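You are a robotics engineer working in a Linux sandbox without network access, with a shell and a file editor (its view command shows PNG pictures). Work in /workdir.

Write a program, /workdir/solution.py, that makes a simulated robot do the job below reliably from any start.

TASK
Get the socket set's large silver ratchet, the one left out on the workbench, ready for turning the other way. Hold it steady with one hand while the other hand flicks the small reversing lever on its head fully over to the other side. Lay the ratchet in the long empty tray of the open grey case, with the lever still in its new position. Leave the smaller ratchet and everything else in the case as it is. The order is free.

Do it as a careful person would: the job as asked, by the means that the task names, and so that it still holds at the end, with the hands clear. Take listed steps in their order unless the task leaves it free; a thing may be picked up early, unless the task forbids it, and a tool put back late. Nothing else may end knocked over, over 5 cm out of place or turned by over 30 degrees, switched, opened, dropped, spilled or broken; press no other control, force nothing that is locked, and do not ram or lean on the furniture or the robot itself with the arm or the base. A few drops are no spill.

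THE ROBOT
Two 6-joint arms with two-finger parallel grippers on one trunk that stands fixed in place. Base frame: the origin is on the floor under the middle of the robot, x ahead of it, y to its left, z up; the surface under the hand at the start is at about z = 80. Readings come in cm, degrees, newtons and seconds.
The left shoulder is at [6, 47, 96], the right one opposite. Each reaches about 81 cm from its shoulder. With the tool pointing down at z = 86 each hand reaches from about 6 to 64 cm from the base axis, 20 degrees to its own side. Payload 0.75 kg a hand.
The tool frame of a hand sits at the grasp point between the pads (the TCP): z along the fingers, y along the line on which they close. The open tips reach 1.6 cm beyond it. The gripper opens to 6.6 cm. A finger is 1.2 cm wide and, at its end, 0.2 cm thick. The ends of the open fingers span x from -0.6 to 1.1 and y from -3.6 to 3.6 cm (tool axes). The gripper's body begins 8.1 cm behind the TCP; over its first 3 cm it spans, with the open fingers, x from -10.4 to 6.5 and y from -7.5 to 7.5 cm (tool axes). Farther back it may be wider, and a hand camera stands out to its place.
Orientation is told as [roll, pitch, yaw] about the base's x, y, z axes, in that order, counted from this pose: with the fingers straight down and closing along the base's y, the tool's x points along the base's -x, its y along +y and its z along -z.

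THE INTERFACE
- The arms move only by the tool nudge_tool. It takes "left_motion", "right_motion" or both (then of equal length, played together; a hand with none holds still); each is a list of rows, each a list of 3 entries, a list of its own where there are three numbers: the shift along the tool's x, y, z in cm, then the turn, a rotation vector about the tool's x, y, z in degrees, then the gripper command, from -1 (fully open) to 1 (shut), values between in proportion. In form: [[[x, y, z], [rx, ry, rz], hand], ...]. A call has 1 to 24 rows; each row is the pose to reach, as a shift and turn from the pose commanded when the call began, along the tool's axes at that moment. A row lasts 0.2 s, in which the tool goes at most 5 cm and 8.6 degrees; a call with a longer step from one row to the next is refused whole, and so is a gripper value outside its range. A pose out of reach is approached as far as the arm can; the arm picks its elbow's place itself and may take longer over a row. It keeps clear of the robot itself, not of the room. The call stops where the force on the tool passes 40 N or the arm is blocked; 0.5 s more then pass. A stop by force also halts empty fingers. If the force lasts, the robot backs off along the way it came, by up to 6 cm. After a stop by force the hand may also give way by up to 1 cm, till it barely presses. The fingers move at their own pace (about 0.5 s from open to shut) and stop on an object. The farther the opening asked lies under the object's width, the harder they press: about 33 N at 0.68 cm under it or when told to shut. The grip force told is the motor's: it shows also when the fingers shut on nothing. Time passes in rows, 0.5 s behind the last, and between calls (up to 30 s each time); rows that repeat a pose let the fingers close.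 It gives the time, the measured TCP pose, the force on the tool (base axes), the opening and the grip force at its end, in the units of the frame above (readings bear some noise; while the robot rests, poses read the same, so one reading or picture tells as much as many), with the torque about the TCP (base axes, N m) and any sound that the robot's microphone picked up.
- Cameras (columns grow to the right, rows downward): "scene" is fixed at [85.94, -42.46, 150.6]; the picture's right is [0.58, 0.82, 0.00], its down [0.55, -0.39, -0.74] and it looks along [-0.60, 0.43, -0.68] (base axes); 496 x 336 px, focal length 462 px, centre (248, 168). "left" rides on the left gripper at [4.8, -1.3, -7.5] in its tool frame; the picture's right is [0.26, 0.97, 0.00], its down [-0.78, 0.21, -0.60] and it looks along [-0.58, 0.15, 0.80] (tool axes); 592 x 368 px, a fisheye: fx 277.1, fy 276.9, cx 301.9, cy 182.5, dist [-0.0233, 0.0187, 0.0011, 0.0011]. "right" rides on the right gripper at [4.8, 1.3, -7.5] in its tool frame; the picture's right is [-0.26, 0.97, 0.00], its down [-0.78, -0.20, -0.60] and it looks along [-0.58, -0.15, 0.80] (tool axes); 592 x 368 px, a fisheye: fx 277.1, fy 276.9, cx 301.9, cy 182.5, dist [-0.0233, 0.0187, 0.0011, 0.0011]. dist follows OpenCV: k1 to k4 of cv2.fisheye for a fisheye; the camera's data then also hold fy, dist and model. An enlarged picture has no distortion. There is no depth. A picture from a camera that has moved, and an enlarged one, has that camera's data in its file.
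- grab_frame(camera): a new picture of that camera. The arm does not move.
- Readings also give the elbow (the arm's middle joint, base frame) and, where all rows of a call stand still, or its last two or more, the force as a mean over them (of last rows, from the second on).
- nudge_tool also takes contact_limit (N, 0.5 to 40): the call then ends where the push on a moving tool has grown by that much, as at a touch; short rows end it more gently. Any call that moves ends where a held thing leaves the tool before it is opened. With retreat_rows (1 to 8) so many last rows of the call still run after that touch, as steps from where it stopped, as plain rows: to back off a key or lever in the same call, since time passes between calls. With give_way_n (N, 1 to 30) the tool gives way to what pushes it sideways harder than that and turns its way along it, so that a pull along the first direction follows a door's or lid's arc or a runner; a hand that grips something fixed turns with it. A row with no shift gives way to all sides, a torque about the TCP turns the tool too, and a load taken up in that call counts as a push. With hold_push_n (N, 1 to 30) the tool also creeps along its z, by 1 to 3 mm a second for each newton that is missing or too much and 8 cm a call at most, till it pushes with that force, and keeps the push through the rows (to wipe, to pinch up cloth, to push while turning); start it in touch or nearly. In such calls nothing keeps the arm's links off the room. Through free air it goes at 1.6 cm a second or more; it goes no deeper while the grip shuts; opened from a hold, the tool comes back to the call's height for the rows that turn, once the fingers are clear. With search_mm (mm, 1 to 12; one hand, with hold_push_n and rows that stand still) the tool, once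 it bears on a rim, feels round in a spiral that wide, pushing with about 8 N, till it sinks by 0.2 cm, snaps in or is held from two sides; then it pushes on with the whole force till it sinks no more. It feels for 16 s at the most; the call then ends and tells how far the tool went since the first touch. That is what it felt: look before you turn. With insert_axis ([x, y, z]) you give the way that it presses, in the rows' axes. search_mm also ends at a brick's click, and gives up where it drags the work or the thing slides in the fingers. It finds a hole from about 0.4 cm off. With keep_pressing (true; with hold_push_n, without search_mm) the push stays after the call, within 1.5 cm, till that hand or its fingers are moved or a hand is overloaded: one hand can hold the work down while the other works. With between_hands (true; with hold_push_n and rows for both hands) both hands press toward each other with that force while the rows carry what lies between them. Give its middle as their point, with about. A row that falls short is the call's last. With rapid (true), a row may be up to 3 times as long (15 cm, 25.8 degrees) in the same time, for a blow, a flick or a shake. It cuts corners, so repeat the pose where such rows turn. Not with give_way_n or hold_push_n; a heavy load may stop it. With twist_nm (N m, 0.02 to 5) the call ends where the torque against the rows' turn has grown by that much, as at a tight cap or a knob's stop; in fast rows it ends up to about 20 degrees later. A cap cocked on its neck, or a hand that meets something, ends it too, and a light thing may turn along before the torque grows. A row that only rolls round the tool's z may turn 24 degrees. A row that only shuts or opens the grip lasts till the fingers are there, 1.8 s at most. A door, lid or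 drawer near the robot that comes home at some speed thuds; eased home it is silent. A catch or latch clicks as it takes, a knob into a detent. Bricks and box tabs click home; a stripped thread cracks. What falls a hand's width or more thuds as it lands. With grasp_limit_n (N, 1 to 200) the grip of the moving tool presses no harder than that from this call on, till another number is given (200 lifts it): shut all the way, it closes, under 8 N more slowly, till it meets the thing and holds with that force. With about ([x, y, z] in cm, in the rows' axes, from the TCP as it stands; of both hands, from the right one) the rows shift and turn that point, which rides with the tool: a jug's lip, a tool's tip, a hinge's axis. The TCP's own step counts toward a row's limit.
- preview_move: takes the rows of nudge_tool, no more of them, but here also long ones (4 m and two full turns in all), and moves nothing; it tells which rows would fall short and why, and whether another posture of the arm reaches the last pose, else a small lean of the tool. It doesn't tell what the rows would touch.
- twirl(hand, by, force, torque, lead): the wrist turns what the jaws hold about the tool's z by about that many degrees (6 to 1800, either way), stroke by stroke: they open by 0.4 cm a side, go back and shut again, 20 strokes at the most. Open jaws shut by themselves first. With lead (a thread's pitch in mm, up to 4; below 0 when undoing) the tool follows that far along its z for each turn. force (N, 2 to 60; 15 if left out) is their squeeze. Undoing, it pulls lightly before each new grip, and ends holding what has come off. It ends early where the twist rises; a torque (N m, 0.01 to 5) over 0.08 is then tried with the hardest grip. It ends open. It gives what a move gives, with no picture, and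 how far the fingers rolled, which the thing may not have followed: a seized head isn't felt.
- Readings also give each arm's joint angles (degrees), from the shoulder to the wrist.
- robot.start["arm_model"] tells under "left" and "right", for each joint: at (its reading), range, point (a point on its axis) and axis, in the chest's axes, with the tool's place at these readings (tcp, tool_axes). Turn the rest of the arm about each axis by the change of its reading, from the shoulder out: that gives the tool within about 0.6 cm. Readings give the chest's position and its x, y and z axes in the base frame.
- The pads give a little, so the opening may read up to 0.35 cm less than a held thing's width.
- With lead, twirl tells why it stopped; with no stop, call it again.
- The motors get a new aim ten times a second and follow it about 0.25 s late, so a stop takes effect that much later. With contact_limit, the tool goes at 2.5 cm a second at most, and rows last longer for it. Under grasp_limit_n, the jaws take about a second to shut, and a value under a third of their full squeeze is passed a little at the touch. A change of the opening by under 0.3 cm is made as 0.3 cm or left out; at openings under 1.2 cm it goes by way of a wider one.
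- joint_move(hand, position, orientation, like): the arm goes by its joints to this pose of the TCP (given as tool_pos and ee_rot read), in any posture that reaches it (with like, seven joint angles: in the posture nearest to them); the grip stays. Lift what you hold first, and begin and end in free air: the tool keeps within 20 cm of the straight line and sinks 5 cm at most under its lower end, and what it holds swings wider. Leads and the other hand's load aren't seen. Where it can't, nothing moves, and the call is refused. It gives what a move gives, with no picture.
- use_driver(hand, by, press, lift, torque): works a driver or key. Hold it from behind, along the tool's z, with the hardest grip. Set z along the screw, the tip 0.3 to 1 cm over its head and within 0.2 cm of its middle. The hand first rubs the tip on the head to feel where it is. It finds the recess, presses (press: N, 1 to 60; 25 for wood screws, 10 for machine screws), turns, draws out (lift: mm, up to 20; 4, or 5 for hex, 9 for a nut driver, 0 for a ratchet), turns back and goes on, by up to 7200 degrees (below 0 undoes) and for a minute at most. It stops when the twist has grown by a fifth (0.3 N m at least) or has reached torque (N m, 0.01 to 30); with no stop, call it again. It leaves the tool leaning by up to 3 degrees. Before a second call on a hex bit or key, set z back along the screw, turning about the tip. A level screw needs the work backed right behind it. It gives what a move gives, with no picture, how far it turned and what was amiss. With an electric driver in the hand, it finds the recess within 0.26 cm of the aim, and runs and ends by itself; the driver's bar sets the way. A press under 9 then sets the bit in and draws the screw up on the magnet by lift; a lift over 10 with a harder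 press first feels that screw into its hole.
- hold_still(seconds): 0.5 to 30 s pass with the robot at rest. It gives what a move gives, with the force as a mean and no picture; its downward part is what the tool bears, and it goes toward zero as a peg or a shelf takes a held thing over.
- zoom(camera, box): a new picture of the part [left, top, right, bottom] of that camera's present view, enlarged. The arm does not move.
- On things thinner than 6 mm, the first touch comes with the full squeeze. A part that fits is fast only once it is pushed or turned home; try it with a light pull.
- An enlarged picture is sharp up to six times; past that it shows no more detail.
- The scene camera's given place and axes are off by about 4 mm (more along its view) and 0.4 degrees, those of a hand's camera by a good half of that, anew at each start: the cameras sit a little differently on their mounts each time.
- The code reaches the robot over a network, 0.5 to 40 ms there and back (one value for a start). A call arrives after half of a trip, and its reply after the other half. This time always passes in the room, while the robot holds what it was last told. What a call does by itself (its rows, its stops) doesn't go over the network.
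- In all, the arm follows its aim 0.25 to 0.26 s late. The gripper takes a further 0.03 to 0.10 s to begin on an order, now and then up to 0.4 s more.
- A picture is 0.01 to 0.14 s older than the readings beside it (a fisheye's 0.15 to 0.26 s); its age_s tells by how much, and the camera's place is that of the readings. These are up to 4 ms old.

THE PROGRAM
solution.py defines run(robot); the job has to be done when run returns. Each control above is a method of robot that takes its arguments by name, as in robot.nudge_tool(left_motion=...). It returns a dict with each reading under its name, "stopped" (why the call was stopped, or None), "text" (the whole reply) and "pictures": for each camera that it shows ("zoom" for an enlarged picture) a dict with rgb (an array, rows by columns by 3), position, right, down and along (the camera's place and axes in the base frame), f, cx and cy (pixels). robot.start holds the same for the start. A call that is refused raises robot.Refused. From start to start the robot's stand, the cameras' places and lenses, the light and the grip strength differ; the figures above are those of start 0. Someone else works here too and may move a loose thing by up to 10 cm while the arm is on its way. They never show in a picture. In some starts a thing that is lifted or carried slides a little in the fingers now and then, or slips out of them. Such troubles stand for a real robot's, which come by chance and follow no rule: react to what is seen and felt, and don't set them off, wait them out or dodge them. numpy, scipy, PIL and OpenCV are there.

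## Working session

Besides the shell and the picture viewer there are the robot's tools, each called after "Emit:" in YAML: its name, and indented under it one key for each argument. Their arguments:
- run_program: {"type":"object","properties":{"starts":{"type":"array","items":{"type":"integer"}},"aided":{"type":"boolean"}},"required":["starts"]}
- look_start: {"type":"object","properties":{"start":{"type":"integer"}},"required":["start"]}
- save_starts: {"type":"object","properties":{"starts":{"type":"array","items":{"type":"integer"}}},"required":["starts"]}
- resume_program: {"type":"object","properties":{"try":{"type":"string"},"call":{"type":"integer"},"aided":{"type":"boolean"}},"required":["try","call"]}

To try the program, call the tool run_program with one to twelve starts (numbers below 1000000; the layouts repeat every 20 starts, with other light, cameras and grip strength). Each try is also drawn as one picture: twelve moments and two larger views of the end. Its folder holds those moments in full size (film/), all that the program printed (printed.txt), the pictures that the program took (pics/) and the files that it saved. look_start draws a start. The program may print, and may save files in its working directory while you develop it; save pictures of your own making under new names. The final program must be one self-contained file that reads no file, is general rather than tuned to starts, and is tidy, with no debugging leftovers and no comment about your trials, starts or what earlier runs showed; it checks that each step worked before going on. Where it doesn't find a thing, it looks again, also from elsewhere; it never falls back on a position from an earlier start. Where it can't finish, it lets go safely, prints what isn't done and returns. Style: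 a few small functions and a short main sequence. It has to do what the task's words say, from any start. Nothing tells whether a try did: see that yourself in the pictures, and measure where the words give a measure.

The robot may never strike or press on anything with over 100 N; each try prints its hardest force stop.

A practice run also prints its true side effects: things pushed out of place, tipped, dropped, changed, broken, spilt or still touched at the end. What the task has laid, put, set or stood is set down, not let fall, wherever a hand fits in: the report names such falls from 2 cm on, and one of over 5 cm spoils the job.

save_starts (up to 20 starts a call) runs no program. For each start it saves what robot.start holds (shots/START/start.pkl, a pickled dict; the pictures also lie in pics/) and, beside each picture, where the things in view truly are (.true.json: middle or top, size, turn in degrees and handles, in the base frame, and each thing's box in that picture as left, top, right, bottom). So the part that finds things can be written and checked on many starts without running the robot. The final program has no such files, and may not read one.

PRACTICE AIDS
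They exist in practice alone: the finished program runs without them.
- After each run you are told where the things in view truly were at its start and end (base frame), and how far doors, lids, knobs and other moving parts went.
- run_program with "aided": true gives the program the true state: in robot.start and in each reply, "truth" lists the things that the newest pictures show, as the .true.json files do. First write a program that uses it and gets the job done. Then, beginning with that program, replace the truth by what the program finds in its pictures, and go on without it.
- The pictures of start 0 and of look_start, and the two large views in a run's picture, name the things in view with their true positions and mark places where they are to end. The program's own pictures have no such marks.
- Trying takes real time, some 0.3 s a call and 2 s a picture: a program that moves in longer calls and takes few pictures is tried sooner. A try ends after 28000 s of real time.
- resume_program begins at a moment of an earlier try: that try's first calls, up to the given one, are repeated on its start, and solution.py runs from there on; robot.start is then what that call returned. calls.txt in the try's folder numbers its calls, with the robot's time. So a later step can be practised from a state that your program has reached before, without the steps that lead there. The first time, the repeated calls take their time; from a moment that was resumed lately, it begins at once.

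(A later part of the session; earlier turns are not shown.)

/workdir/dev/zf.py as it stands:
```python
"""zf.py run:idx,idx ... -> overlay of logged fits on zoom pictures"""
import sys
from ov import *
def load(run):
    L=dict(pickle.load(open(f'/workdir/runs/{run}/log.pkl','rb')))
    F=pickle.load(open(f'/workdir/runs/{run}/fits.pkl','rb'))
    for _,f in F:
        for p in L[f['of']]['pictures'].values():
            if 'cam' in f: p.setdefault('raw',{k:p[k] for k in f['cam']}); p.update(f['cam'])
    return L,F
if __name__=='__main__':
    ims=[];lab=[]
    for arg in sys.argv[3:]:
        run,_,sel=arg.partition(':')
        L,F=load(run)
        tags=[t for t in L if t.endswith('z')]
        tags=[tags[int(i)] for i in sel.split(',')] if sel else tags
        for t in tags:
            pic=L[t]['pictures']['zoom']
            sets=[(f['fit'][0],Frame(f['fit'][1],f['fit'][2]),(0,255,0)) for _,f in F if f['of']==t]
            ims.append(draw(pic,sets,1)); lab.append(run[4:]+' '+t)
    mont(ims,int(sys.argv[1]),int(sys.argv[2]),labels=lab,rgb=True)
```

```bash
cd /workdir/runs; for s in 7 11 26; do echo "== $s"; grep "TRUE ratchet\|TRUE lever\|!! stop\|TROUBLE\|touch right\|least_roll" 014_start$s/notes.txt | cut -c1-120 | uniq | tail -48; done
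```

```text
== 7
  6 TRUE ratchet [39.5, -4.4, 81.3] -80.0 3 [80.0, 82.7]
  6 TRUE lever [38.4, 1.7, 82.4] [0.01, -0.06, 1.0] -24.0
  8 least_roll 0 
 26 touch right True [39.92 -5.05 82.16] lowest 81.28
 30 TRUE ratchet [39.3, -4.5, 81.4] -80.0 4 [79.9, 82.8]
 30 TRUE lever [38.2, 1.7, 82.4] [-0.03, -0.06, 1.0] -24.0
 33 TRUE ratchet [39.4, -4.5, 81.4] -80.0 4 [79.9, 82.8]
 33 TRUE lever [38.2, 1.6, 82.4] [-0.03, -0.06, 1.0] -24.0
 39 TRUE ratchet [39.4, -4.5, 81.4] -80.0 4 [80.0, 82.8]
 44 TRUE lever [38.3, 1.6, 82.4] [-0.03, -0.06, 1.0] -24.0
 60 TRUE ratchet [39.6, -4.7, 81.4] -81.0 4 [79.9, 82.8]
 60 TRUE lever [38.7, 1.5, 82.4] [0.05, -0.05, 1.0] 24.0
 69 TRUE ratchet [39.5, -4.7, 81.3] -81.0 3 [80.0, 82.7]
 69 TRUE lever [38.5, 1.5, 82.4] [0.01, -0.06, 1.0] 24.0
 69 least_roll 21 
 71 least_roll 21 
 86 touch right True [39.7  -4.53 82.17] lowest 81.18
 90 TRUE ratchet [39.2, -4.7, 81.3] -80.0 3 [80.0, 82.7]
 90 TRUE lever [38.1, 1.5, 82.4] [0.0, -0.06, 1.0] 24.0
 91 !! stopped in row 7 (right hand): the held thing left the tool; the commanded pose is now the measured one []
 91 transfer TROUBLE the ratchet has slipped out of the hand
101 TRUE ratchet [44.4, -4.3, 81.2] -91.0 46 [79.0, 83.4]
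101 TRUE lever [44.0, 2.0, 81.9] [-0.71, -0.02, 0.7] 23.8
103 least_roll 0 
107 least_roll 24 
109 least_roll 24 
130 touch right True [44.47 -4.64 82.  ] lowest 81.49
134 TRUE ratchet [44.1, -4.3, 81.2] -91.0 45 [79.0, 83.4]
134 TRUE lever [43.7, 2.0, 81.9] [-0.7, -0.02, 0.71] 23.9
135 !! stopped in row 6 (right hand): the held thing left the tool; the commanded pose is now the measured one []
135 transfer TROUBLE the ratchet has slipped out of the hand
145 TRUE ratchet [47.5, -4.9, 80.9] -102.0 178 [79.9, 81.9]
145 TRUE lever [48.8, 1.3, 80.4] [-0.03, 0.02, -1.0] 23.5
147 least_roll 0 
151 least_roll 24 
153 least_roll 24 
173 touch right True [47.83 -5.04 81.8 ] lowest 81.28
177 TRUE ratchet [47.3, -4.8, 80.9] -101.0 179 [80.0, 81.9]
177 TRUE lever [48.6, 1.4, 80.4] [0.0, 0.02, -1.0] 23.5
181 TRUE ratchet [44.6, -4.6, 87.4] -101.0 177 [86.5, 88.3]
181 TRUE lever [45.9, 1.6, 86.8] [0.05, -0.01, -1.0] 23.5
184 TRUE ratchet [59.6, -5.5, 87.1] -90.0 177 [85.9, 88.2]
184 TRUE lever [59.6, 0.8, 86.2] [0.04, -0.03, -1.0] 23.7
196 touch right True [61.52 -5.08 83.23] lowest 82.06
204 TRUE ratchet [62.0, -5.2, 81.7] -91.0 160 [80.2, 83.2]
204 TRUE lever [61.8, 1.1, 81.2] [-0.33, 0.02, -0.94] 23.4
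205 lever_angle TROUBLE the lever cannot be made out
== 11
  6 TRUE ratchet [34.5, -9.4, 81.3] -80.0 3 [80.0, 82.7]
  6 TRUE lever [33.4, -3.3, 82.4] [0.01, -0.06, 1.0] -24.0
  8 least_roll 0 
 23 touch right True [ 34.08 -10.27  81.08] lowest 79.74
 27 TRUE ratchet [34.4, -9.4, 81.3] -81.0 3 [80.0, 82.7]
 27 TRUE lever [33.4, -3.3, 82.4] [0.0, -0.06, 1.0] -24.0
 30 TRUE ratchet [34.5, -9.4, 81.3] -81.0 3 [80.0, 82.7]
 56 TRUE ratchet [34.6, -9.5, 81.3] -81.0 3 [80.0, 82.7]
 56 TRUE lever [33.7, -3.3, 82.4] [0.01, -0.06, 1.0] 24.0
 65 least_roll 6 
 67 least_roll 6 
 79 touch right True [33.79 -8.47 81.15] lowest 79.76
 83 TRUE ratchet [34.4, -9.5, 81.3] -81.0 3 [80.0, 82.7]
 83 TRUE lever [33.5, -3.3, 82.4] [0.0, -0.06, 1.0] 24.0
 84 !! stopped in row 6 (right hand): the held thing left the tool; the commanded pose is now the measured one []
 84 transfer TROUBLE the ratchet has slipped out of the hand
 94 TRUE ratchet [40.5, -9.7, 81.2] -93.0 46 [79.0, 83.4]
 94 TRUE lever [40.3, -3.4, 81.9] [-0.72, 0.0, 0.7] 23.6
 96 least_roll 0 
100 least_roll 6 
102 least_roll 6 
114 touch right True [39.85 -8.59 81.18] lowest 79.72
118 TRUE ratchet [40.3, -9.7, 81.2] -93.0 48 [79.0, 83.5]
118 TRUE lever [40.1, -3.4, 81.9] [-0.74, 0.01, 0.67] 23.7
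121 TRUE ratchet [39.2, -9.4, 86.9] -92.0 52 [84.6, 89.2]
121 TRUE lever [38.9, -3.1, 87.6] [-0.79, -0.01, 0.61] 23.7
124 TRUE ratchet [56.6, -10.6, 86.8] -89.0 53 [84.3, 89.2]
124 TRUE lever [56.0, -4.4, 87.5] [-0.79, -0.05, 0.61] 23.8
133 touch right True [56.71 -9.37 81.97] lowest 80.53
141 TRUE ratchet [57.2, -10.6, 82.0] -89.0 46 [79.8, 84.2]
141 TRUE lever [56.6, -4.4, 82.7] [-0.71, -0.04, 0.7] 23.9
142 lever_angle TROUBLE the lever cannot be made out
== 26
  6 TRUE ratchet [44.5, -19.4, 81.3] -80.0 3 [80.0, 82.7]
  6 TRUE lever [43.4, -13.3, 82.4] [0.01, -0.06, 1.0] -24.0
  8 least_roll 0 
 10 least_roll 0 
 28 touch right True [ 44.21 -18.73  81.17] lowest 80.62
 32 TRUE lever [43.4, -13.2, 82.4] [0.01, -0.06, 1.0] -24.0
 35 TRUE ratchet [44.7, -19.4, 84.1] -77.0 3 [82.7, 85.5]
 35 TRUE lever [43.3, -13.3, 85.1] [0.01, -0.06, 1.0] -24.0
 37 TRUE ratchet [44.6, -7.8, 83.7] -79.0 2 [82.5, 84.8]
 37 TRUE lever [43.4, -1.6, 84.5] [0.01, -0.04, 1.0] -24.0
 57 touch right True [45.12 -6.19 81.28] lowest 80.89
 65 TRUE ratchet [45.4, -7.1, 81.3] -80.0 3 [80.0, 82.7]
 65 TRUE lever [44.3, -1.0, 82.4] [0.01, -0.06, 1.0] -24.0
 83 touch right True [45.63 -7.75 81.26] lowest 80.60
 87 TRUE ratchet [45.6, -7.1, 81.3] -80.0 3 [80.0, 82.7]
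 87 TRUE lever [44.4, -0.9, 82.4] [0.01, -0.06, 1.0] -24.0
 91 TRUE lever [44.4, -1.0, 82.4] [0.01, -0.06, 1.0] -24.0
 97 TRUE ratchet [45.6, -7.1, 81.3] -79.0 3 [80.0, 82.7]
 97 TRUE lever [44.4, -1.0, 82.4] [0.01, -0.06, 1.0] -23.8
120 TRUE ratchet [45.9, -7.3, 81.4] -81.0 7 [79.8, 82.9]
120 TRUE lever [45.0, -1.1, 82.4] [0.12, -0.04, 0.99] -23.7
122 TRUE ratchet [45.9, -7.3, 81.4] -80.0 7 [79.8, 82.9]
124 TRUE lever [44.9, -1.1, 82.4] [0.12, -0.04, 0.99] -23.8
147 TRUE ratchet [45.8, -7.3, 81.4] -80.0 8 [79.8, 83.0]
147 TRUE lever [44.9, -1.1, 82.4] [0.13, -0.04, 0.99] -24.0
151 TRUE lever [44.8, -1.1, 82.4] [0.13, -0.04, 0.99] -24.0
172 TRUE ratchet [45.9, -7.3, 81.4] -81.0 13 [79.6, 83.1]
172 TRUE lever [45.0, -1.1, 82.4] [0.22, -0.02, 0.98] -24.0
174 TRUE ratchet [45.9, -7.3, 81.4] -80.0 13 [79.6, 83.1]
185 TRUE ratchet [45.8, -7.3, 81.4] -80.0 13 [79.6, 83.1]
185 TRUE lever [44.9, -1.1, 82.4] [0.22, -0.02, 0.98] -24.0
197 TRUE lever [44.9, -1.1, 82.4] [0.22, -0.02, 0.98] 24.0
206 least_roll 18 
208 least_roll 18 
218 touch right True [45.57 -6.13 81.84] lowest 80.15
222 TRUE ratchet [46.0, -7.3, 81.4] -80.0 18 [79.5, 83.2]
222 TRUE lever [45.2, -1.1, 82.4] [0.31, 0.0, 0.95] 24.0
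225 TRUE ratchet [44.1, -7.7, 87.1] -80.0 19 [85.2, 89.0]
225 TRUE lever [43.2, -1.5, 88.1] [0.33, 0.0, 0.94] 24.0
230 TRUE ratchet [65.5, -21.0, 87.3] -89.0 19 [85.3, 89.4]
230 TRUE lever [65.7, -14.8, 88.4] [0.32, -0.06, 0.95] 24.0
244 touch right True [ 66.88 -19.64  82.71] lowest 81.68
252 TRUE ratchet [67.6, -20.8, 82.0] -90.0 46 [79.8, 84.2]
252 TRUE lever [68.0, -14.5, 82.7] [0.72, -0.03, 0.69] 24.0
253 lever_angle TROUBLE the lever cannot be made out
```

```bash
cd /workdir; cat dev/main.py
```

```text
"""Reverse the large ratchet and lay it in the long tray of the socket set's case.

One hand holds the ratchet by its neck on the bench. The other sets a fingertip beside the reversing lever and
sweeps it over by closing its gripper. Things are found by matching their outlines to the edges in the pictures.
Lengths are in cm, angles in degrees.
"""
from contextlib import suppress

import cv2
import numpy as np
from scipy.spatial.transform import Rotation

X, Y, Z = np.eye(3)
BENCH = 80.0
ATTEMPTS = 8

# The ratchet's frame: origin at the lever's pivot, x toward the handle, z out of the head's top.
HALF_WIDTHS = [(-2.15, 1.73), (-0.9, 1.66), (0.3, 1.52), (0.85, 1.29), (1.65, 0.88), (2.45, 0.59), (3.2, 0.51),
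               (5.0, 0.51), (7.0, 0.51), (8.2, 0.76), (15.7, 0.76)]
MIDDLE = np.array([6.3, 0.0, -0.7])
HOLD_AT, CARRY_AT = 6.6, 5.1  # on the neck: clear of the other hand, and at the point of balance
MIDDLE_HEIGHT, SLOPE = 1.3, 3.3  # as it lies on its square drive and its handle's end
LEVER_THROW = 24

# The tray's frame: origin in the middle of its opening, x along it to the right, y toward the case's hinge.
RIM_HEIGHT, TRAY_DEPTH, CASE_FRONT, CASE_SIDE = 3.9, 3.1, -10.7, 25.5

# The hands.
OPEN, SWEEP_FROM = 6.6, 5.4
PAD = np.array([0.15, 0.0, 0.75])  # where the neck lies between the fingers
CLEARANCE, TRAY_SHIFT = 2.0, 5.5
LEAN = 30  # away from each other, so that both hands fit
WRIST_LENGTH, EASY_REACH, FULL_REACH = 20.0, 57.8, 59.7


class Trouble(Exception):
    """A step did not work."""


def require(condition, trouble):
    if not condition:
        raise Trouble(trouble)


# ---------------------------------------------------------------- geometry

def turn(axis, degrees):
    return Rotation.from_rotvec(np.multiply(axis, degrees), degrees=True).as_matrix()


def rotation_vector(matrix):
    return Rotation.from_matrix(matrix).as_rotvec(degrees=True)


class Frame:
    """A place and its axes; `@` takes points or frames from inside it to the outside."""

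    def __init__(self, pos, axes=np.eye(3)):
        self.pos, self.axes = np.array(pos, float), axes
        self.yaw = np.degrees(np.arctan2(axes[1, 0], axes[0, 0]))

    def __matmul__(self, other):
        if isinstance(other, Frame):
            return Frame(self @ other.pos, self.axes @ other.axes)
        return self.pos + np.asarray(other) @ self.axes.T

    def __add__(self, shift):
        return Frame(self.pos + shift, self.axes)

    def inverse(self):
        return Frame(-self.pos @ self.axes, self.axes.T)

    def at_height(self, z):
        return self + (z - self.pos[2]) * Z


def lying(middle, yaw):
    """The frame of a ratchet that lies lever up."""
    return Frame(middle, turn(Z, yaw) @ turn(Y, SLOPE)) @ Frame(-MIDDLE)


def hand_at(point, yaw, roll=0, tool_point=(0, 0, 0)):
    """The pose that has `tool_point` at `point`, with the wrist leaning toward `yaw` and rolled about that line."""
    return Frame(point, turn(Z, yaw) @ turn(X, roll) @ turn(Y, LEAN + 180)) @ Frame(tool_point).inverse()


# ---------------------------------------------------------------- outlines

def arc(x, radius, z, first=0, last=360):
    angles = np.radians(np.linspace(first, last, 25))
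    return np.c_[x + radius * np.cos(angles), radius * np.sin(angles), np.full(25, z)]


def box(x0, x1, y0, y1):
    return [(x0, y0, 0), (x1, y0, 0), (x1, y1, 0), (x0, y1, 0), (x0, y0, 0)]


def mirrored(line):
    return [np.array(line), np.array(line) * [1, -1, 1]]


def finger_lines(width):
    tip = [(0.92, 0.9, 0.1), (0.65, 0.17, 1.6), (0.65, 0, 1.6), (-0.35, 0, 1.6), (-0.54, 0, 0.1)]
    return mirrored(tip + Y * width / 2)


FLANK = np.array([(x, y, np.interp(x, [0.5, 3.0], [-0.4, -0.7])) for x, y in HALF_WIDTHS])
NOSE = [arc(-2.15, 1.73, -0.4, 90, 270), arc(-2.15, 0.57, 0.05)]
RATCHET = mirrored(FLANK) + NOSE + [arc(15.7, 0.76, -0.7, -90, 90)]
HEAD = mirrored(FLANK[:8]) + NOSE + [arc(0, 0.5, 0, 70, 290)]
AROUND_RATCHET = mirrored([(-4.8, 0, 0), (-3.9, 2.3, 0), (0.5, 2.5, 0), (3.5, 1.5, 0), (17.4, 1.6, 0), (17.4, 0, 0)])
AROUND_HEAD = mirrored([(-4.6, 0, 0), (-3.9, 1.6, 0), (-2.2, 2.3, 0), (0.5, 2.1, 0), (3.5, 1.1, 0)])
SLOT = np.vstack([arc(4.25, 1.35, 0, -90, 90), arc(-4.25, 1.35, 0, 90, 270), [(4.25, -1.35, 0)]]) - 7.3 * Y
CASE = [box(-19.1, 19.1, -5, 5), SLOT, [(-23, CASE_FRONT, 0), (23, CASE_FRONT, 0)],
        *([(side, 5, 0), (side, -8.5, 0)] for side in (-CASE_SIDE, CASE_SIDE))]
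PLAIN_IN_CASE = [box(-15, -11, -1, 2), box(10, 14, -1, 2), [(-22, -9.6, 0), (22, -9.6, 0)]]


def dotted(lines, spacing):
    """Evenly spaced points on polylines, and the lines' directions there."""
    points, tangents = [], []
    for line in map(np.asarray, lines):
        steps = np.diff(line, axis=0)
        ends = np.r_[0, np.cumsum(np.linalg.norm(steps, axis=1))]
        at = np.arange(spacing / 2, ends[-1], spacing)
        k = np.searchsorted(ends, at) - 1
        tangents.append(steps[k] / np.diff(ends)[k, None])
        points.append(line[k] + tangents[-1] * (at - ends[k])[:, None])
    return np.vstack(points), np.vstack(tangents)


# ---------------------------------------------------------------- seeing

def project(pic, points):
    """The pixels of points; NaN where the picture does not show them."""
    rays = (points - pic["position"]) @ np.array([pic["right"], pic["down"], pic["along"]]).T
    aside = np.hypot(rays[..., 0], rays[..., 1]) + 1e-9
    angle = np.arctan2(aside, rays[..., 2])
    radius = angle * np.polyval([*pic["dist"][::-1], 1], angle**2) if pic.get("model") == "fisheye" else np.tan(angle)
    pixels = rays[..., :2] * (radius / aside)[..., None] * [pic["f"], pic.get("fy", pic["f"])] + [pic["cx"], pic["cy"]]
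    shown = (angle < 1.0) & (pixels > 1).all(-1) & (pixels < np.array(pic["rgb"].shape[1::-1]) - 1).all(-1)
    return np.where(shown[..., None], pixels, np.nan)


def colours(pic, grid):
    """Log brightness, blueness and greenness at a grid of points."""
    r, g, b = cv2.split(np.log(cv2.GaussianBlur(pic["rgb"].astype(np.float32), (0, 0), 0.8) + 30))
    pixels = project(pic, grid).astype(np.float32) - 0.5
    values = cv2.remap(cv2.merge([(r + g + b) / 3, 2 * (b - r), 2 * g - r - b]), np.nan_to_num(pixels), None, 1)
    return np.where(np.isnan(pixels[..., :1]), np.float32("nan"), values)


def edges(image):
    """Cosine and sine of twice the edges' direction, and their strength, all limited to 1."""
    gx, gy = (np.nan_to_num(cv2.Sobel(image, cv2.CV_32F, *order, scale=0.125)) for order in ((1, 0), (0, 1)))
    xx, yy, xy = (gx * gx).sum(2), (gy * gy).sum(2), (gx * gy).sum(2)
    return [cv2.GaussianBlur(part / (xx + yy + 0.04**2), (0, 0), 0.8) for part in (yy - xx, -2 * xy, xx + yy)]


def search(pic, lines, plain, centre, span, yaws, cell, allowed=lambda places: True):
    """Score, place and yaw of the level pose with the most edges on `lines` and the fewest on `plain`."""
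    (points, tangents), (blanks, _) = dotted(lines, cell / 2), dotted(plain, cell / 2)
    margin = int(np.linalg.norm(np.vstack([points, blanks]), axis=1).max() / cell) + 2
    ticks = cell * np.arange(-int(span / cell) - margin, int(span / cell) + margin + 1)
    grid = centre + ticks[None, :, None] * X + ticks[:, None, None] * Y
    size, inner = (cv2.getOptimalDFTSize(len(ticks)),) * 2, (slice(margin, len(ticks) - margin),) * 2
    spectra = [np.fft.rfft2(part, size) for part in edges(colours(pic, grid))]
    mask, found = allowed(grid[inner]), []
    for yaw in yaws:
        twice = 2 * (np.arctan2(tangents[:, 1], tangents[:, 0]) + np.radians(yaw))
        total = 0
        for spectrum, dots, weight in zip(spectra, (points, points, blanks), (np.cos(twice), np.sin(twice), -0.6)):
            kernel = np.zeros(size, np.float32)
            columns, rows, _ = np.rint(turn(Z, yaw) @ dots.T / cell).astype(int)
            np.add.at(kernel, (rows, columns), weight / len(dots))
            total = total + spectrum * np.fft.rfft2(kernel).conj()
        scores = np.fft.irfft2(total, size)[inner] * mask
        found.append((scores.max(), grid[inner].reshape(-1, 3)[scores.argmax()], yaw))
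    return max(found, key=lambda match: match[0])


def fit(pic, lines, guess, doubt, first, last):
    """Pull an outline onto the edges within `first`, in the end `last` cm of it.

    `doubt` is how far the guess may be off along and about its own axes. Gives the frame and the share of the
    outline in view that lies on an edge.
    """
    points, tangents = dotted(lines, last / 2)
    offsets, prior, change, frame = np.linspace(-1, 1, 41), np.diag(np.power(doubt, -2.0)), np.zeros(6), guess
    for width in np.geomspace(first, last, 10):
        dots = frame @ points
        normals = np.cross(tangents @ frame.axes.T, dots - pic["position"])
        normals /= np.linalg.norm(normals, axis=1, keepdims=True)
        profiles = colours(pic, dots[:, None] + normals[:, None] * width * offsets[:, None])
        slopes = np.nan_to_num((np.gradient(profiles, width * offsets, axis=1) ** 2).sum(2))
        votes = (slopes / (slopes + (0.15 / last) ** 2)) ** 2 * np.exp(-2 * offsets**2)
        misses = width * (votes @ offsets) / (votes.sum(1) + 1e-6)
        effects = np.c_[normals @ guess.axes, np.radians(np.cross(points, normals @ frame.axes))]
        weighted = effects.T * votes.max(1) * 25 / last**2 / len(points)
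        change += np.linalg.solve(weighted @ effects + prior, weighted @ misses - prior @ change)
        frame = guess @ Frame(change[:3], turn(change[3:], 1))
    shown = ~np.isnan(profiles).any((1, 2))
    return frame, np.mean(votes.max(1)[shown] > 0.1) if shown.mean() > 0.3 else 0.0


def search_ratchet(pic, centre, span, yaws, cell, allowed=lambda places: True):
    lines, plain = ([line - MIDDLE for line in group] for group in (RATCHET, AROUND_RATCHET))
    score, middle, yaw = search(pic, lines, plain, centre, span, yaws, cell, allowed)
    return lying(middle, yaw), score


def lever_angle(pic, ratchet):
    """The direction of the lever's long edges: the one along which a strip from the pivot is most sharply striped."""
    bar = np.linspace(-0.1, 1.15, 24)[:, None, None] * X + np.linspace(-0.35, 0.35, 29)[None, :, None] * Y + 0.2 * Z
    angles = np.arange(-36, 37, 2)
    strips = colours(pic, np.vstack([ratchet @ (bar @ turn(Z, angle).T) for angle in angles]))[..., 0]
    sharpness = np.linalg.norm(np.diff(strips.reshape(len(angles), *bar.shape[:2]).mean(1), 2), axis=1)
    require(sharpness.max() > 3 * np.median(sharpness), "the lever cannot be made out")
    return angles[sharpness.argmax()]


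# ---------------------------------------------------------------- moving

class Arm:
    """One arm.

    Its joints rest short of their command by a friction lag, which is learned and commanded on top. Its hand is
    truly turned by `skew` from how it reads; `tool`, all goals and all pictures are in the true axes.
    """

    JOINTS = [0, 1, 3, 4, 5, 6]
    USUAL_LAG = np.array([0.15, 0.8, 0.5, 0.15, 0.35, 0.2])

    def __init__(self, robot, side):
        self.robot, self.side, self.sign = robot, side, 1 if side == "left" else -1
        model, chest = robot.start["arm_model"][side], np.array(robot.start["chest position"])
        self.home, self.hinges = np.array(model["at"])[self.JOINTS], np.array(model["axis"])[self.JOINTS]
        self.pivots = np.array(model["point"])[self.JOINTS] + chest
        self.home_tool = Frame(model["tcp"] + chest, Rotation.from_matrix(np.array(model["tool_axes"]).T).as_matrix())
        self.skew = Frame([0, 0, 0])
        self.read(robot.start)
        self.command, self.opening = self.joints, OPEN
        self.lag_down, self.lag_up = -self.USUAL_LAG, self.USUAL_LAG

    def read(self, reply):
        axes = Rotation.from_euler("xyz", reply[self.side + "_ee_rot"], degrees=True).as_matrix() @ turn(Y, 180)
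        self.reading = Frame(reply[self.side + "_tool_pos"], axes)
        self.joints = self.solve(self.reading, np.array(reply[self.side + "_joint angles"])[self.JOINTS])
        self.width, self.squeeze = reply[self.side + "_gripper_width"], reply[self.side + "_gripper_force"]

    @property
    def tool(self):
        return self.reading @ self.skew

    def align(self, seen, true_axes):
        """Learn the skew from a frame just seen whose true axes are known; gives that frame as it truly lies."""
        in_hand = self.tool.inverse() @ seen
        self.skew = Frame([0, 0, 0], self.reading.axes.T @ true_axes @ in_hand.axes.T)
        return self.tool @ in_hand

    def forward(self, joints):
        """The tool's frame at these joint angles, and its motion for a degree of each joint."""
        link, pivots, hinges = Frame([0, 0, 0]), [], []
        for pivot, hinge, angle in zip(self.pivots, self.hinges, joints - self.home):
            pivots.append(link @ pivot)
            hinges.append(link.axes @ hinge)
            link = link @ Frame(pivot, turn(hinge, angle)) @ Frame(-pivot)
        tool = link @ self.home_tool
        return tool, np.c_[np.radians(np.cross(hinges, tool.pos - pivots)), hinges].T

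    def solve(self, goal, joints):
        for _ in range(25):
            tool, jacobian = self.forward(joints)
            miss = np.r_[goal.pos - tool.pos, rotation_vector(goal.axes @ tool.axes.T)]
            if np.abs(miss).max() < 1e-3:
                break
            step = np.linalg.solve(jacobian.T @ jacobian + 1e-5 * np.eye(6), jacobian.T @ miss)
            joints = joints + step * 10 / max(10, np.abs(step).max())
        return joints

    def reach(self, goal):
        return np.linalg.norm(goal @ self.skew.inverse() @ (-WRIST_LENGTH * Z) - self.pivots[1])

    def reachable(self, goal):
        """The goal, with the tool leaning outward as far as the arm's length calls for."""
        for _ in range(60):
            if self.reach(goal) <= FULL_REACH:
                return goal
            axis = np.cross(goal.axes @ Z, goal.pos - self.pivots[1])
            goal = Frame(goal.pos, turn(axis / np.linalg.norm(axis), 0.5) @ goal.axes)
        raise Trouble(f"the {self.side} arm does not reach far enough")

    def send(self, commands, **options):
        origin, rows = self.forward(self.command)[0].inverse(), []
        for command in commands:
            row = origin @ self.forward(command)[0]
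            rows.append([row.pos.tolist(), rotation_vector(row.axes).tolist(), 1 - 2 * self.opening / OPEN])
        reply = self.robot.nudge_tool(**{self.side + "_motion": rows}, **options)
        self.read(reply)
        self.command = self.joints if reply["stopped"] else commands[-1]
        return reply

    def glide(self, goal, step):
        """Go straight toward the goal, easing in and out, by about `step` a row."""
        start, goal, joints = self.reading, goal @ self.skew.inverse(), self.joints
        swing = rotation_vector(goal.axes @ start.axes.T)
        count = int(max(np.linalg.norm(goal.pos - start.pos) / step, np.linalg.norm(swing) / 4.5)) + 1
        shares = np.arange(1, min(count, 23) + 1) / min(count, 23)
< truncated lines 310-313 >
            lag = np.where(rate * count > 0.12, np.maximum(lag, 0.8 * self.lag_up), lag)
            lag = np.where(rate * count < -0.12, np.minimum(lag, 0.8 * self.lag_down), lag)
            commands.append(joints + lag)
        reply = self.send(commands + commands[-1:])
        moved = ((self.joints - before) * np.sign(rate) > 0.3) & (not reply["stopped"])
        lag = np.clip(self.command - self.joints, -3 * self.USUAL_LAG, 3 * self.USUAL_LAG)
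        self.lag_up = np.where(moved & (rate > 0), lag, self.lag_up)
        self.lag_down = np.where(moved & (rate < 0), lag, self.lag_down)

    def move(self, goal, step=2.0, within=0.7):
        goal = self.reachable(goal)
        for _ in range(4):
            self.glide(goal, step)
            require(self.opening > 0 or self.holds(), "the ratchet has slipped out of the hand")
            miss = np.linalg.norm(self.tool.pos - goal.pos)
            if miss < within and np.linalg.norm(rotation_vector(goal.axes @ self.tool.axes.T)) < 5:
                return
        require(miss < 1.2, f"the {self.side} hand does not get to its place")

    def touch_down(self, lowest, firmness=0.22, step=0.15):
        """Sink in small steps; True once the hand falls behind them because it bears on something."""
        behind = 0.0
        while behind < firmness and self.tool.pos[2] > lowest:
            height = self.tool.pos[2]
            self.glide(self.tool + -step * Z, step=1.0)
            behind = max(0.0, behind + 0.7 * step - (height - self.tool.pos[2]))
        return behind >= firmness

    def relax(self):
        """Stop pushing: put each joint's command in the middle of its friction band."""
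        self.send([self.joints + (self.lag_up + self.lag_down) / 2] * 2)

    def fingers(self, opening, stiffen=0.0):
        self.opening = opening
        return self.send([self.command + stiffen] * 3)

    def holds(self):
        return self.opening == 0 and 0.6 < self.width < 1.8

    def back_off(self, distance):
        self.move(self.tool @ Frame(-distance * Z), 1.0, within=1.0)

    def park(self):
        if self.tool.pos[2] < BENCH + 10:
            self.move(self.tool.at_height(BENCH + 12), within=2.0)
        self.move(hand_at([26, 26 * self.sign, BENCH + 20], 90 * self.sign), within=2.0)

    def picture(self, around=None, radius=130):
        """A picture from the hand's camera, enlarged around a point if one is given."""
        if around is None:
            pic = self.robot.grab_frame(camera=self.side)["pictures"][self.side]
        else:
            lens = self.robot.start["pictures"][self.side]
            centre = project(lens, self.home_tool @ (self.tool.inverse() @ around))
            require(np.isfinite(centre).all(), "the ratchet is out of the camera's view")
            centre = np.clip(centre, radius, np.array(lens["rgb"].shape[1::-1]) - radius)
            corners = [int(value) for value in (*(centre - radius), *(centre + radius))]
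            pic = self.robot.zoom(camera=self.side, box=corners)["pictures"]["zoom"]
        truly = self.tool @ self.reading.inverse()
        axes = {name: truly.axes @ pic[name] for name in ("right", "down", "along")}
        return {**pic, **axes, "position": truly @ pic["position"]}


# ---------------------------------------------------------------- finding

def spot_tray(pic):
    score, place, yaw = search(pic, CASE, PLAIN_IN_CASE, [55, 0, BENCH + RIM_HEIGHT], 35, range(-150, -29, 2), 0.3)
    require(score > 0.3, "the case's tray is not in view")
    return fit(pic, CASE, Frame(place, turn(Z, yaw)), [1, 1, 0.1, 0.1, 0.1, 2], 0.8, 0.4)[0]


def see_tray(arm, tray):
    """The tray's frame as the hand sees it from above; as the tray is level, this also shows the hand's skew."""
    arm.move(hand_at(tray @ [6, -4, 10], tray.yaw, 20), within=2.0)
    pic = arm.picture()
    score, place, yaw = search(pic, CASE, PLAIN_IN_CASE, tray.pos, 4, tray.yaw + np.arange(-9, 10, 1.5), 0.2)
    seen, share = fit(pic, CASE, Frame(place, turn(Z, yaw)), [2, 2, 2, 4, 4, 4], 1.4, 0.2)
    require(score > 0.08 and share > 0.75, "the tray cannot be made out from above")
    return arm.align(seen, turn(Z, tray.yaw))


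def see_ratchet(arm, ratchet, span, swing, least=0.22):
    """The ratchet's frame from a new picture of the hand's camera."""
    pic = arm.picture()
    ratchet, score = search_ratchet(pic, ratchet @ MIDDLE, span, ratchet.yaw + np.arange(-swing, swing + 1, 3), 0.12)
    ratchet, share = fit(pic, RATCHET, ratchet, [0.5, 0.5, 0.4, 0.5, 2, 3], 0.6, 0.15)
    require(score > least and share > 0.55, "the ratchet is not where it was seen")
    return ratchet


def look_down(arm, ratchet, roll):
    arm.move(holding(ratchet, CARRY_AT - 2, roll, 14), within=2.0)
    return see_ratchet(arm, ratchet, 12, 45, 0.3)


def find_ratchet(arm, tray, pic):
    """Match the ratchet on the bench, in the tray and on the case's rim, and confirm it from above."""
    for height, length, near, far in ((-RIM_HEIGHT, 28, -34, -11.5), (-TRAY_DEPTH, 10, -4, 4), (0, 20, -11, 5)):
        def allowed(places):
            along, across, _ = np.moveaxis(tray.inverse() @ places, -1, 0)
            return (np.abs(along) < length) & (near < across) & (across < far)

        centre = tray @ [0, (near + far) / 2, height + MIDDLE_HEIGHT]
        ratchet, score = search_ratchet(pic, centre, length, range(-180, 180, 4), 0.25, allowed)
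        if score > 0.22:
            with suppress(Trouble):
                return look_down(arm, ratchet, least_roll(arm, ratchet))
    raise Trouble("the ratchet is not in view")


def views(robot, arm):
    """Pictures of the bench: from the scene camera, then from the hand at several places."""
    yield robot.grab_frame(camera="scene")["pictures"]["scene"]
    for y in (-14, 0, -28):
        arm.move(hand_at([42, y, BENCH + 24], -90), within=2.0)
        yield arm.picture()


def survey(robot, arm):
    tray = None
    for pic in views(robot, arm):
        with suppress(Trouble):
            tray = tray or see_tray(arm, spot_tray(pic))
            return tray, find_ratchet(arm, tray, pic)
    raise Trouble(f"the {'ratchet' if tray else 'tray'} is nowhere to be seen")


# ---------------------------------------------------------------- holding and carrying

def holding(ratchet, along, roll, above=0.0):
    """The hand's pose for a grip on the neck, or some way above that."""
    return hand_at(ratchet @ [along, 0, MIDDLE[2]], ratchet.yaw, roll, PAD + above * turn(Y, -LEAN) @ Z)


def least_roll(arm, *places):
    """How far the hand has to roll toward the robot to reach the ratchet at all these places."""
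    for roll in range(0, 25, 3):
        if all(arm.reach(holding(place, CARRY_AT, roll, 2)) < EASY_REACH for place in places):
            break
    return roll


def see_held(arm, ratchet):
    require(arm.holds(), "the ratchet is not in the hand")
    return see_ratchet(arm, ratchet, 2.5, 6, 0.15)


def grasp(arm, ratchet, along, roll):
    for height in (9, 4):
        arm.move(holding(ratchet, along, roll, height), 1.2)
        expected, ratchet = ratchet, see_ratchet(arm, ratchet, 12, 30)
        require(np.linalg.norm(ratchet @ MIDDLE - expected @ MIDDLE) < 2.5, "the ratchet has been moved")
    arm.fingers(3.0)
    arm.move(holding(ratchet, along, roll, 0.9), 0.6, within=0.35)
    arm.fingers(2.0)
    require(arm.touch_down(holding(ratchet, along, roll).pos[2] - 0.9), "the fingers did not reach the bench")
    arm.relax()
    arm.fingers(0)
    arm.relax()
    return see_held(arm, ratchet)


def release(arm):
    arm.fingers(2.2)
    arm.back_off(4)
    arm.fingers(3.5)
    arm.back_off(3)
    arm.fingers(OPEN)


def transfer(arm, ratchet, goal, barrier):
    """Pick the ratchet up, carry it low over anything up to the height `barrier`, and lay it down at `goal`."""
    roll = least_roll(arm, ratchet, goal)
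    ratchet = grasp(arm, ratchet, CARRY_AT, roll)
    grip = ratchet.inverse() @ arm.tool
    for place in (ratchet, goal):
        above = (barrier + MIDDLE_HEIGHT + CLEARANCE - (place @ MIDDLE)[2]) / np.cos(np.radians(roll))
        arm.move(holding(place, CARRY_AT, roll, above), 1.2, within=0.5)
        grip = see_held(arm, arm.tool @ grip.inverse()).inverse() @ arm.tool
    arm.move(holding(goal, CARRY_AT, roll, 1.0), 0.6, within=0.4)
    require(arm.touch_down(holding(goal, CARRY_AT, roll).pos[2] - 1.2, 0.35), "the ratchet did not come to rest")
    require(arm.holds(), "the ratchet slipped out of the hand")
    arm.relax()
    release(arm)
    return look_down(arm, goal, roll)


def let_go(arm):
    """Set down what the hand may hold, open it and take it out of the way."""
    if arm.holds():
        arm.touch_down(BENCH, 0.6, 0.3)
        arm.relax()
    with suppress(Trouble):
        if arm.opening < 2.2:
            release(arm)
        arm.park()
    arm.fingers(OPEN)


# ---------------------------------------------------------------- the lever

def flicking(spot, fingertip=1.6 * Z):
    """The flicking hand's pose with a fingertip at the frame `spot`, closing along its y."""
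    return hand_at(spot.pos, spot.yaw + 180, 0, fingertip)


def beside_lever(side):
    """Where on the head a fingertip lands, square to a lever that lies at this side."""
    return Frame([0, 0, 0], turn(Z, side * LEVER_THROW)) @ Frame([0.78, 0.56 * side, 0.2])


def work_place(flicker, ratchet, tray):
    """The nearest place on the bench where the flicking hand has reach and room."""
    x, y, _ = tray.inverse() @ (ratchet @ MIDDLE)
    for shift in range(0, 40, 2):
        place = lying(tray @ [x - shift, min(y, CASE_FRONT - 10), MIDDLE_HEIGHT - RIM_HEIGHT], tray.yaw + 10)
        if all(flicker.reach(flicking(place @ beside_lever(side)) + 5 * Z) < EASY_REACH - 1.5 for side in (-1, 1)):
            break
    return place


def see_head(pic, ratchet):
    """The ratchet's frame from an enlarged picture of its head."""
    yaws = ratchet.yaw + np.arange(-12, 13, 4)
    matches = [search(pic, HEAD, AROUND_HEAD, ratchet.pos + (rise - 0.3) * Z, 4, yaws, 0.07) for rise in range(-2, 3)]
    score, place, yaw = max(matches, key=lambda match: match[0])
    guess = Frame(place + 0.3 * Z, lying(place, yaw).axes)
    ratchet, share = fit(pic, HEAD, guess, [0.5, 0.5, 1.5, 0.5, 2, 4], 0.4, 0.15)
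    require(score > 0.3 and share > 0.85, "the ratchet's head cannot be made out")
    return ratchet


def see_fingertip(arm, pic, side):
    """The low corner of one fingertip in the tool's frame, as the hand's camera sees it."""
    fingers, share = fit(pic, finger_lines(arm.width), arm.tool, [0.4, 0.4, 0.4, 0.1, 0.1, 0.1], 0.6, 0.1)
    require(share > 0.65, "the fingertips cannot be made out")
    return arm.tool.inverse() @ (fingers @ [-0.35, -side * arm.width / 2, 1.6])


def look_at_head(arm, ratchet):
    pic = arm.picture(arm.tool @ (2.5 * Z))
    return see_head(pic, ratchet), pic


def land_fingertip(arm, ratchet, spot, fingertip):
    """Lower a fingertip onto the head at `spot`; gives the ratchet's frame, and whether the tip sits there."""
    for height in (3.0, 1.4, 0.6):
        arm.glide(flicking(ratchet @ spot, fingertip) + height * Z, 0.6)
        ratchet, _ = look_at_head(arm, ratchet)
    landed = arm.touch_down(flicking(ratchet @ spot, fingertip).pos[2] - 0.7, 0.25)
    ratchet, pic = look_at_head(arm, ratchet)
    tip, eye = (ratchet @ spot).inverse() @ [arm.tool @ fingertip, pic["position"]]
    on_head = tip + (tip - eye) * tip[2] / (eye[2] - tip[2])
    return ratchet, landed and abs(tip[2]) < 0.8 and np.abs(on_head).max() < 0.38


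def sweep(arm):
    """Close the gripper, with the hand kept in its place, until the lever clicks over."""
    rest = arm.joints
    for opening in np.arange(arm.width - 0.8, 0.3, -0.4):
        reply = arm.fingers(opening, stiffen=0.6 * (rest - arm.joints))
        if "click" in str(reply.get("heard")) or arm.squeeze > 12:
            break
    arm.relax()
    arm.fingers(arm.width + 1.0)


def reverse_lever(holder, flicker, ratchet, lever):
    held = grasp(holder, ratchet, HOLD_AT, 0)
    flicker.fingers(SWEEP_FROM)
    flicker.move(flicking(held) + 5 * Z)
    ratchet, pic = look_at_head(flicker, held)
    side = lever.setdefault("found at", np.sign(lever_angle(pic, ratchet)))
    fingertip, sweeps = see_fingertip(flicker, pic, side), 0
    while not is_over(lever_angle(pic, ratchet), side):
        sweeps += 1
        require(sweeps <= 5, "the lever did not go over")
        require(holder.holds(), "the ratchet is not in the hand")
        ratchet, landed = land_fingertip(flicker, ratchet, beside_lever(side), fingertip)
        if landed:
            sweep(flicker)
        flicker.move(flicker.tool + 3 * Z, 1.0, within=1.0)
        flicker.fingers(SWEEP_FROM)
        ratchet, pic = look_at_head(flicker, ratchet)
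    lever["over"] = True
    flicker.park()
    release(holder)
    return held


def is_over(angle, side):
    return -side * angle >= LEVER_THROW - 6


# ---------------------------------------------------------------- the job

def lay_in_tray(arm, ratchet, tray, lever):
    tray = see_tray(arm, tray)
    goal = lying(tray @ [TRAY_SHIFT, 0, MIDDLE_HEIGHT - TRAY_DEPTH], tray.yaw)
    ratchet = look_down(arm, ratchet, least_roll(arm, ratchet, goal))
    ratchet = transfer(arm, ratchet, goal, tray.pos[2])
    ends = tray.inverse() @ (ratchet @ [(-3.9, 0, 0), (16.4, 0, 0)])
    require((np.abs(ends[:, :2]) < [19, 4.5]).all() and (ends[:, 2] < 0.5).all(), "the ratchet is not in the tray")
    pic = arm.picture(ratchet.pos, 60)
    try:
        lever["over"] = is_over(lever_angle(pic, see_head(pic, ratchet)), lever["found at"])
    except Trouble:
        print("The lever was seen to be over before the carry, but is out of sight as the ratchet lies now.")
    require(lever["over"], "the lever has not stayed over")


def do_job(robot, holder, flicker, lever):
    tray, ratchet = survey(robot, holder)
    if not lever.get("over"):
        place = work_place(flicker, ratchet, tray)
        if np.linalg.norm(place.pos - ratchet.pos) > 3 or abs(place.yaw - ratchet.yaw) > 12:
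            ratchet = transfer(holder, ratchet, place, BENCH if ratchet.pos[2] < BENCH + 2.8 else tray.pos[2])
        ratchet = reverse_lever(holder, flicker, ratchet, lever)
    lay_in_tray(holder, ratchet, tray, lever)


def run(robot):
    holder, flicker, lever = Arm(robot, "right"), Arm(robot, "left"), {}
    for _ in range(ATTEMPTS):
        try:
            let_go(flicker)
            let_go(holder)
            do_job(robot, holder, flicker, lever)
            print("Done: the lever is reversed and the ratchet lies in the tray.")
            break
        except (Trouble, robot.Refused) as trouble:
            print("A step failed:", trouble)
    else:
        print("Not done:", "laying the ratchet in the tray." if lever.get("over") else "the lever and the tray.")
    for arm in (flicker, holder):
        with suppress(robot.Refused):
            let_go(arm)
```

```bash
cd /workdir; cat dev/dbg.py; cat dev/ed.py; cat dev/zz.py; ls runs
```

```text
import pickle as _pickle
np.set_printoptions(precision=2, suppress=True, linewidth=200)
_notes = []


def _note(*a):
    _notes.append(f"{len(_log):3d} " + " ".join(str(x) for x in a))


class _Logged:
    def __init__(self, robot):
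        self._robot, self.start, self.Refused, self.seen = robot, robot.start, robot.Refused, {}

    def __getattr__(self, name):
        def call(**kw):
            r = getattr(self._robot, name)(**kw)
            keep = dict(r); keep["args"] = kw
            _log.append((f"{len(_log)}{kw.get('camera', '')}" + ("z" if name == "zoom" else ""), keep))
            for t in r.get("truth") or []:
                s = None
                if t["name"] == "large ratchet": s = f"TRUE ratchet {t['centre']} {t['yaw']} {t['tilt']} {t['foot_top_z']}"
                if t["name"] == "socket set case": s = f"TRUE case {t['centre']} {t['yaw']}"
                if t["name"] == "large ratchet reversing lever": s = f"TRUE lever {t['pivot']} {t['axis']} {t['now']}"
                if s and self.seen.get(t["name"]) != s and name != "nudge_tool":
                    self.seen[t["name"]] = s; _note(s)
            extra = [(k, v) for k, v in r.items() if k in ("heard",) or "reach" in k or "clear" in k or "short" in k]
            if r["stopped"] or extra: _note("!!", r["stopped"], extra)
            return r
        return call


def _fmt(v):
    if isinstance(v, Frame): return f"<{v.pos} yaw {v.yaw:.1f} n {v.axes[:2, 2]}>"
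    if isinstance(v, tuple): return " ".join(_fmt(x) for x in v)
    if isinstance(v, dict): return ""
    if isinstance(v, (float, np.floating)): return f"{v:.2f}"
    return str(v)


def _wrap(name):
    f = globals()[name]
    def g(*a, **k):
        try:
            r = f(*a, **k)
        except Trouble as e:
            _note(name, "TROUBLE", e); raise
        extra = ""
        if name == "see_head" and "tip" in _state: extra = f"tip at {(r @ beside_lever(-1)).inverse() @ (_state['arm'].tool @ _state['tip'])}"
        if name == "see_fingertip": _state["tip"] = r; _state["arm"] = a[0]
        if name == "see_tray": extra = f"skew {rotation_vector(a[0].skew.axes)}"
        if name == "fit": _log.append((f"fit", {"fit": (a[1], r[0].pos, r[0].axes), "cam": {k: v for k, v in a[0].items() if k in ("position", "right", "down", "along")}, "of": next(t for t, x in _log[::-1] if any(p["rgb"] is a[0]["rgb"] for p in x.get("pictures", {}).values()))})); _fits.append(_log.pop())
        if name != "search" or a[1] is CASE or (a[1] is HEAD and r[0] > 0.4): _note(name, _fmt(r) if name != "see_head" else "", extra)
        return r
    globals()[name] = g


_state, _log, _fits = {}, [], []
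for _n in "fit search search_ratchet spot_tray see_tray least_roll lever_angle see_head see_fingertip land_fingertip grasp work_place transfer reverse_lever release let_go".split():
    if _n in globals(): _wrap(_n)
_move, _fingers, _touch = Arm.glide, Arm.fingers, Arm.touch_down


def _m(self, goal, *a, **k):
    _move(self, goal, *a, **k)
    _note("   ", self.side, "at", self.tool.pos, "miss", self.tool.pos - goal.pos, "lag", self.command - self.joints, "F", _log[-1][1][self.side + "_wrist_force"], "w", self.width)


def _f(self, w, **k):
    r = _fingers(self, w, **k)
    _note("   ", self.side, "fingers", round(w, 2), self.width, r[self.side + "_gripper_force"], self.tool.pos, r[self.side + "_wrist_force"])
    return r


def _t(self, *a, **k):
    r = _touch(self, *a, **k)
    _note("touch", self.side, r, self.tool.pos, "lowest", _fmt(a[0]))
    return r


Arm.glide, Arm.fingers, Arm.touch_down = _m, _f, _t
_run = run


def run(robot):
    _log.append(("start", robot.start))
    try:
        _run(_Logged(robot))
    finally:
        _pickle.dump(_log, open("log.pkl", "wb"))
        _pickle.dump(_fits, open("fits.pkl", "wb"))
        open("notes.txt", "w").write("\n".join(_notes) + "\n")
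import re
class Ed:
    def __init__(s,f='main.py'): s.f=f; s.s=open(f).read()
    def rep(s,a,b,n=1):
        assert s.s.count(a)>=1,a
        if n==1: assert s.s.count(a)==1,a
        s.s=s.s.replace(a,b)
    def fun(s,name,new):
        m=re.search(r'^def '+name+r'\(.*?(?=^\n\n(?:def |class |# ---)|\Z)',s.s,re.S|re.M)
        assert m,name
        s.s=s.s[:m.start()]+(new.strip('\n')+'\n' if new else '')+s.s[m.end()+(0 if new else 2):]
    def save(s): open(s.f,'w').write(s.s)
"""zz.py cols w run:tag,tag -> zoom pictures by call number with fits"""
from zf import *
ims=[];lab=[]
for arg in sys.argv[3:]:
    run,_,sel=arg.partition(':')
    L,F=load(run)
    for n in sel.split(','):
        t=next(t for t in L if t.rstrip('leftrighzscn')==n and L[t].get('pictures'))
        pic=list(L[t]['pictures'].values())[0]
        sets=[(f['fit'][0],Frame(f['fit'][1],f['fit'][2]),(0,255,0)) for _,f in F if f['of']==t]
        ims.append(draw(pic,sets,1 if t.endswith('z') else 2)); lab.append(run[4:]+' '+t)
mont(ims,int(sys.argv[1]),int(sys.argv[2]),labels=lab,rgb=True)
002_start0
003_start15
003_start2
004_start4
006_start2
007_start2
008_start1
008_start2
009_start0
009_start3
009_start4
009_start5
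009_start6
009_start7
009_start8
009_start9
010_start0
010_start4
010_start5
010_start7
010_start8
010_start9
011_start9
012_start9
013_start9
014_start10
014_start11
014_start12
014_start13
014_start14
014_start21
014_start22
014_start26
014_start3
014_start7
```

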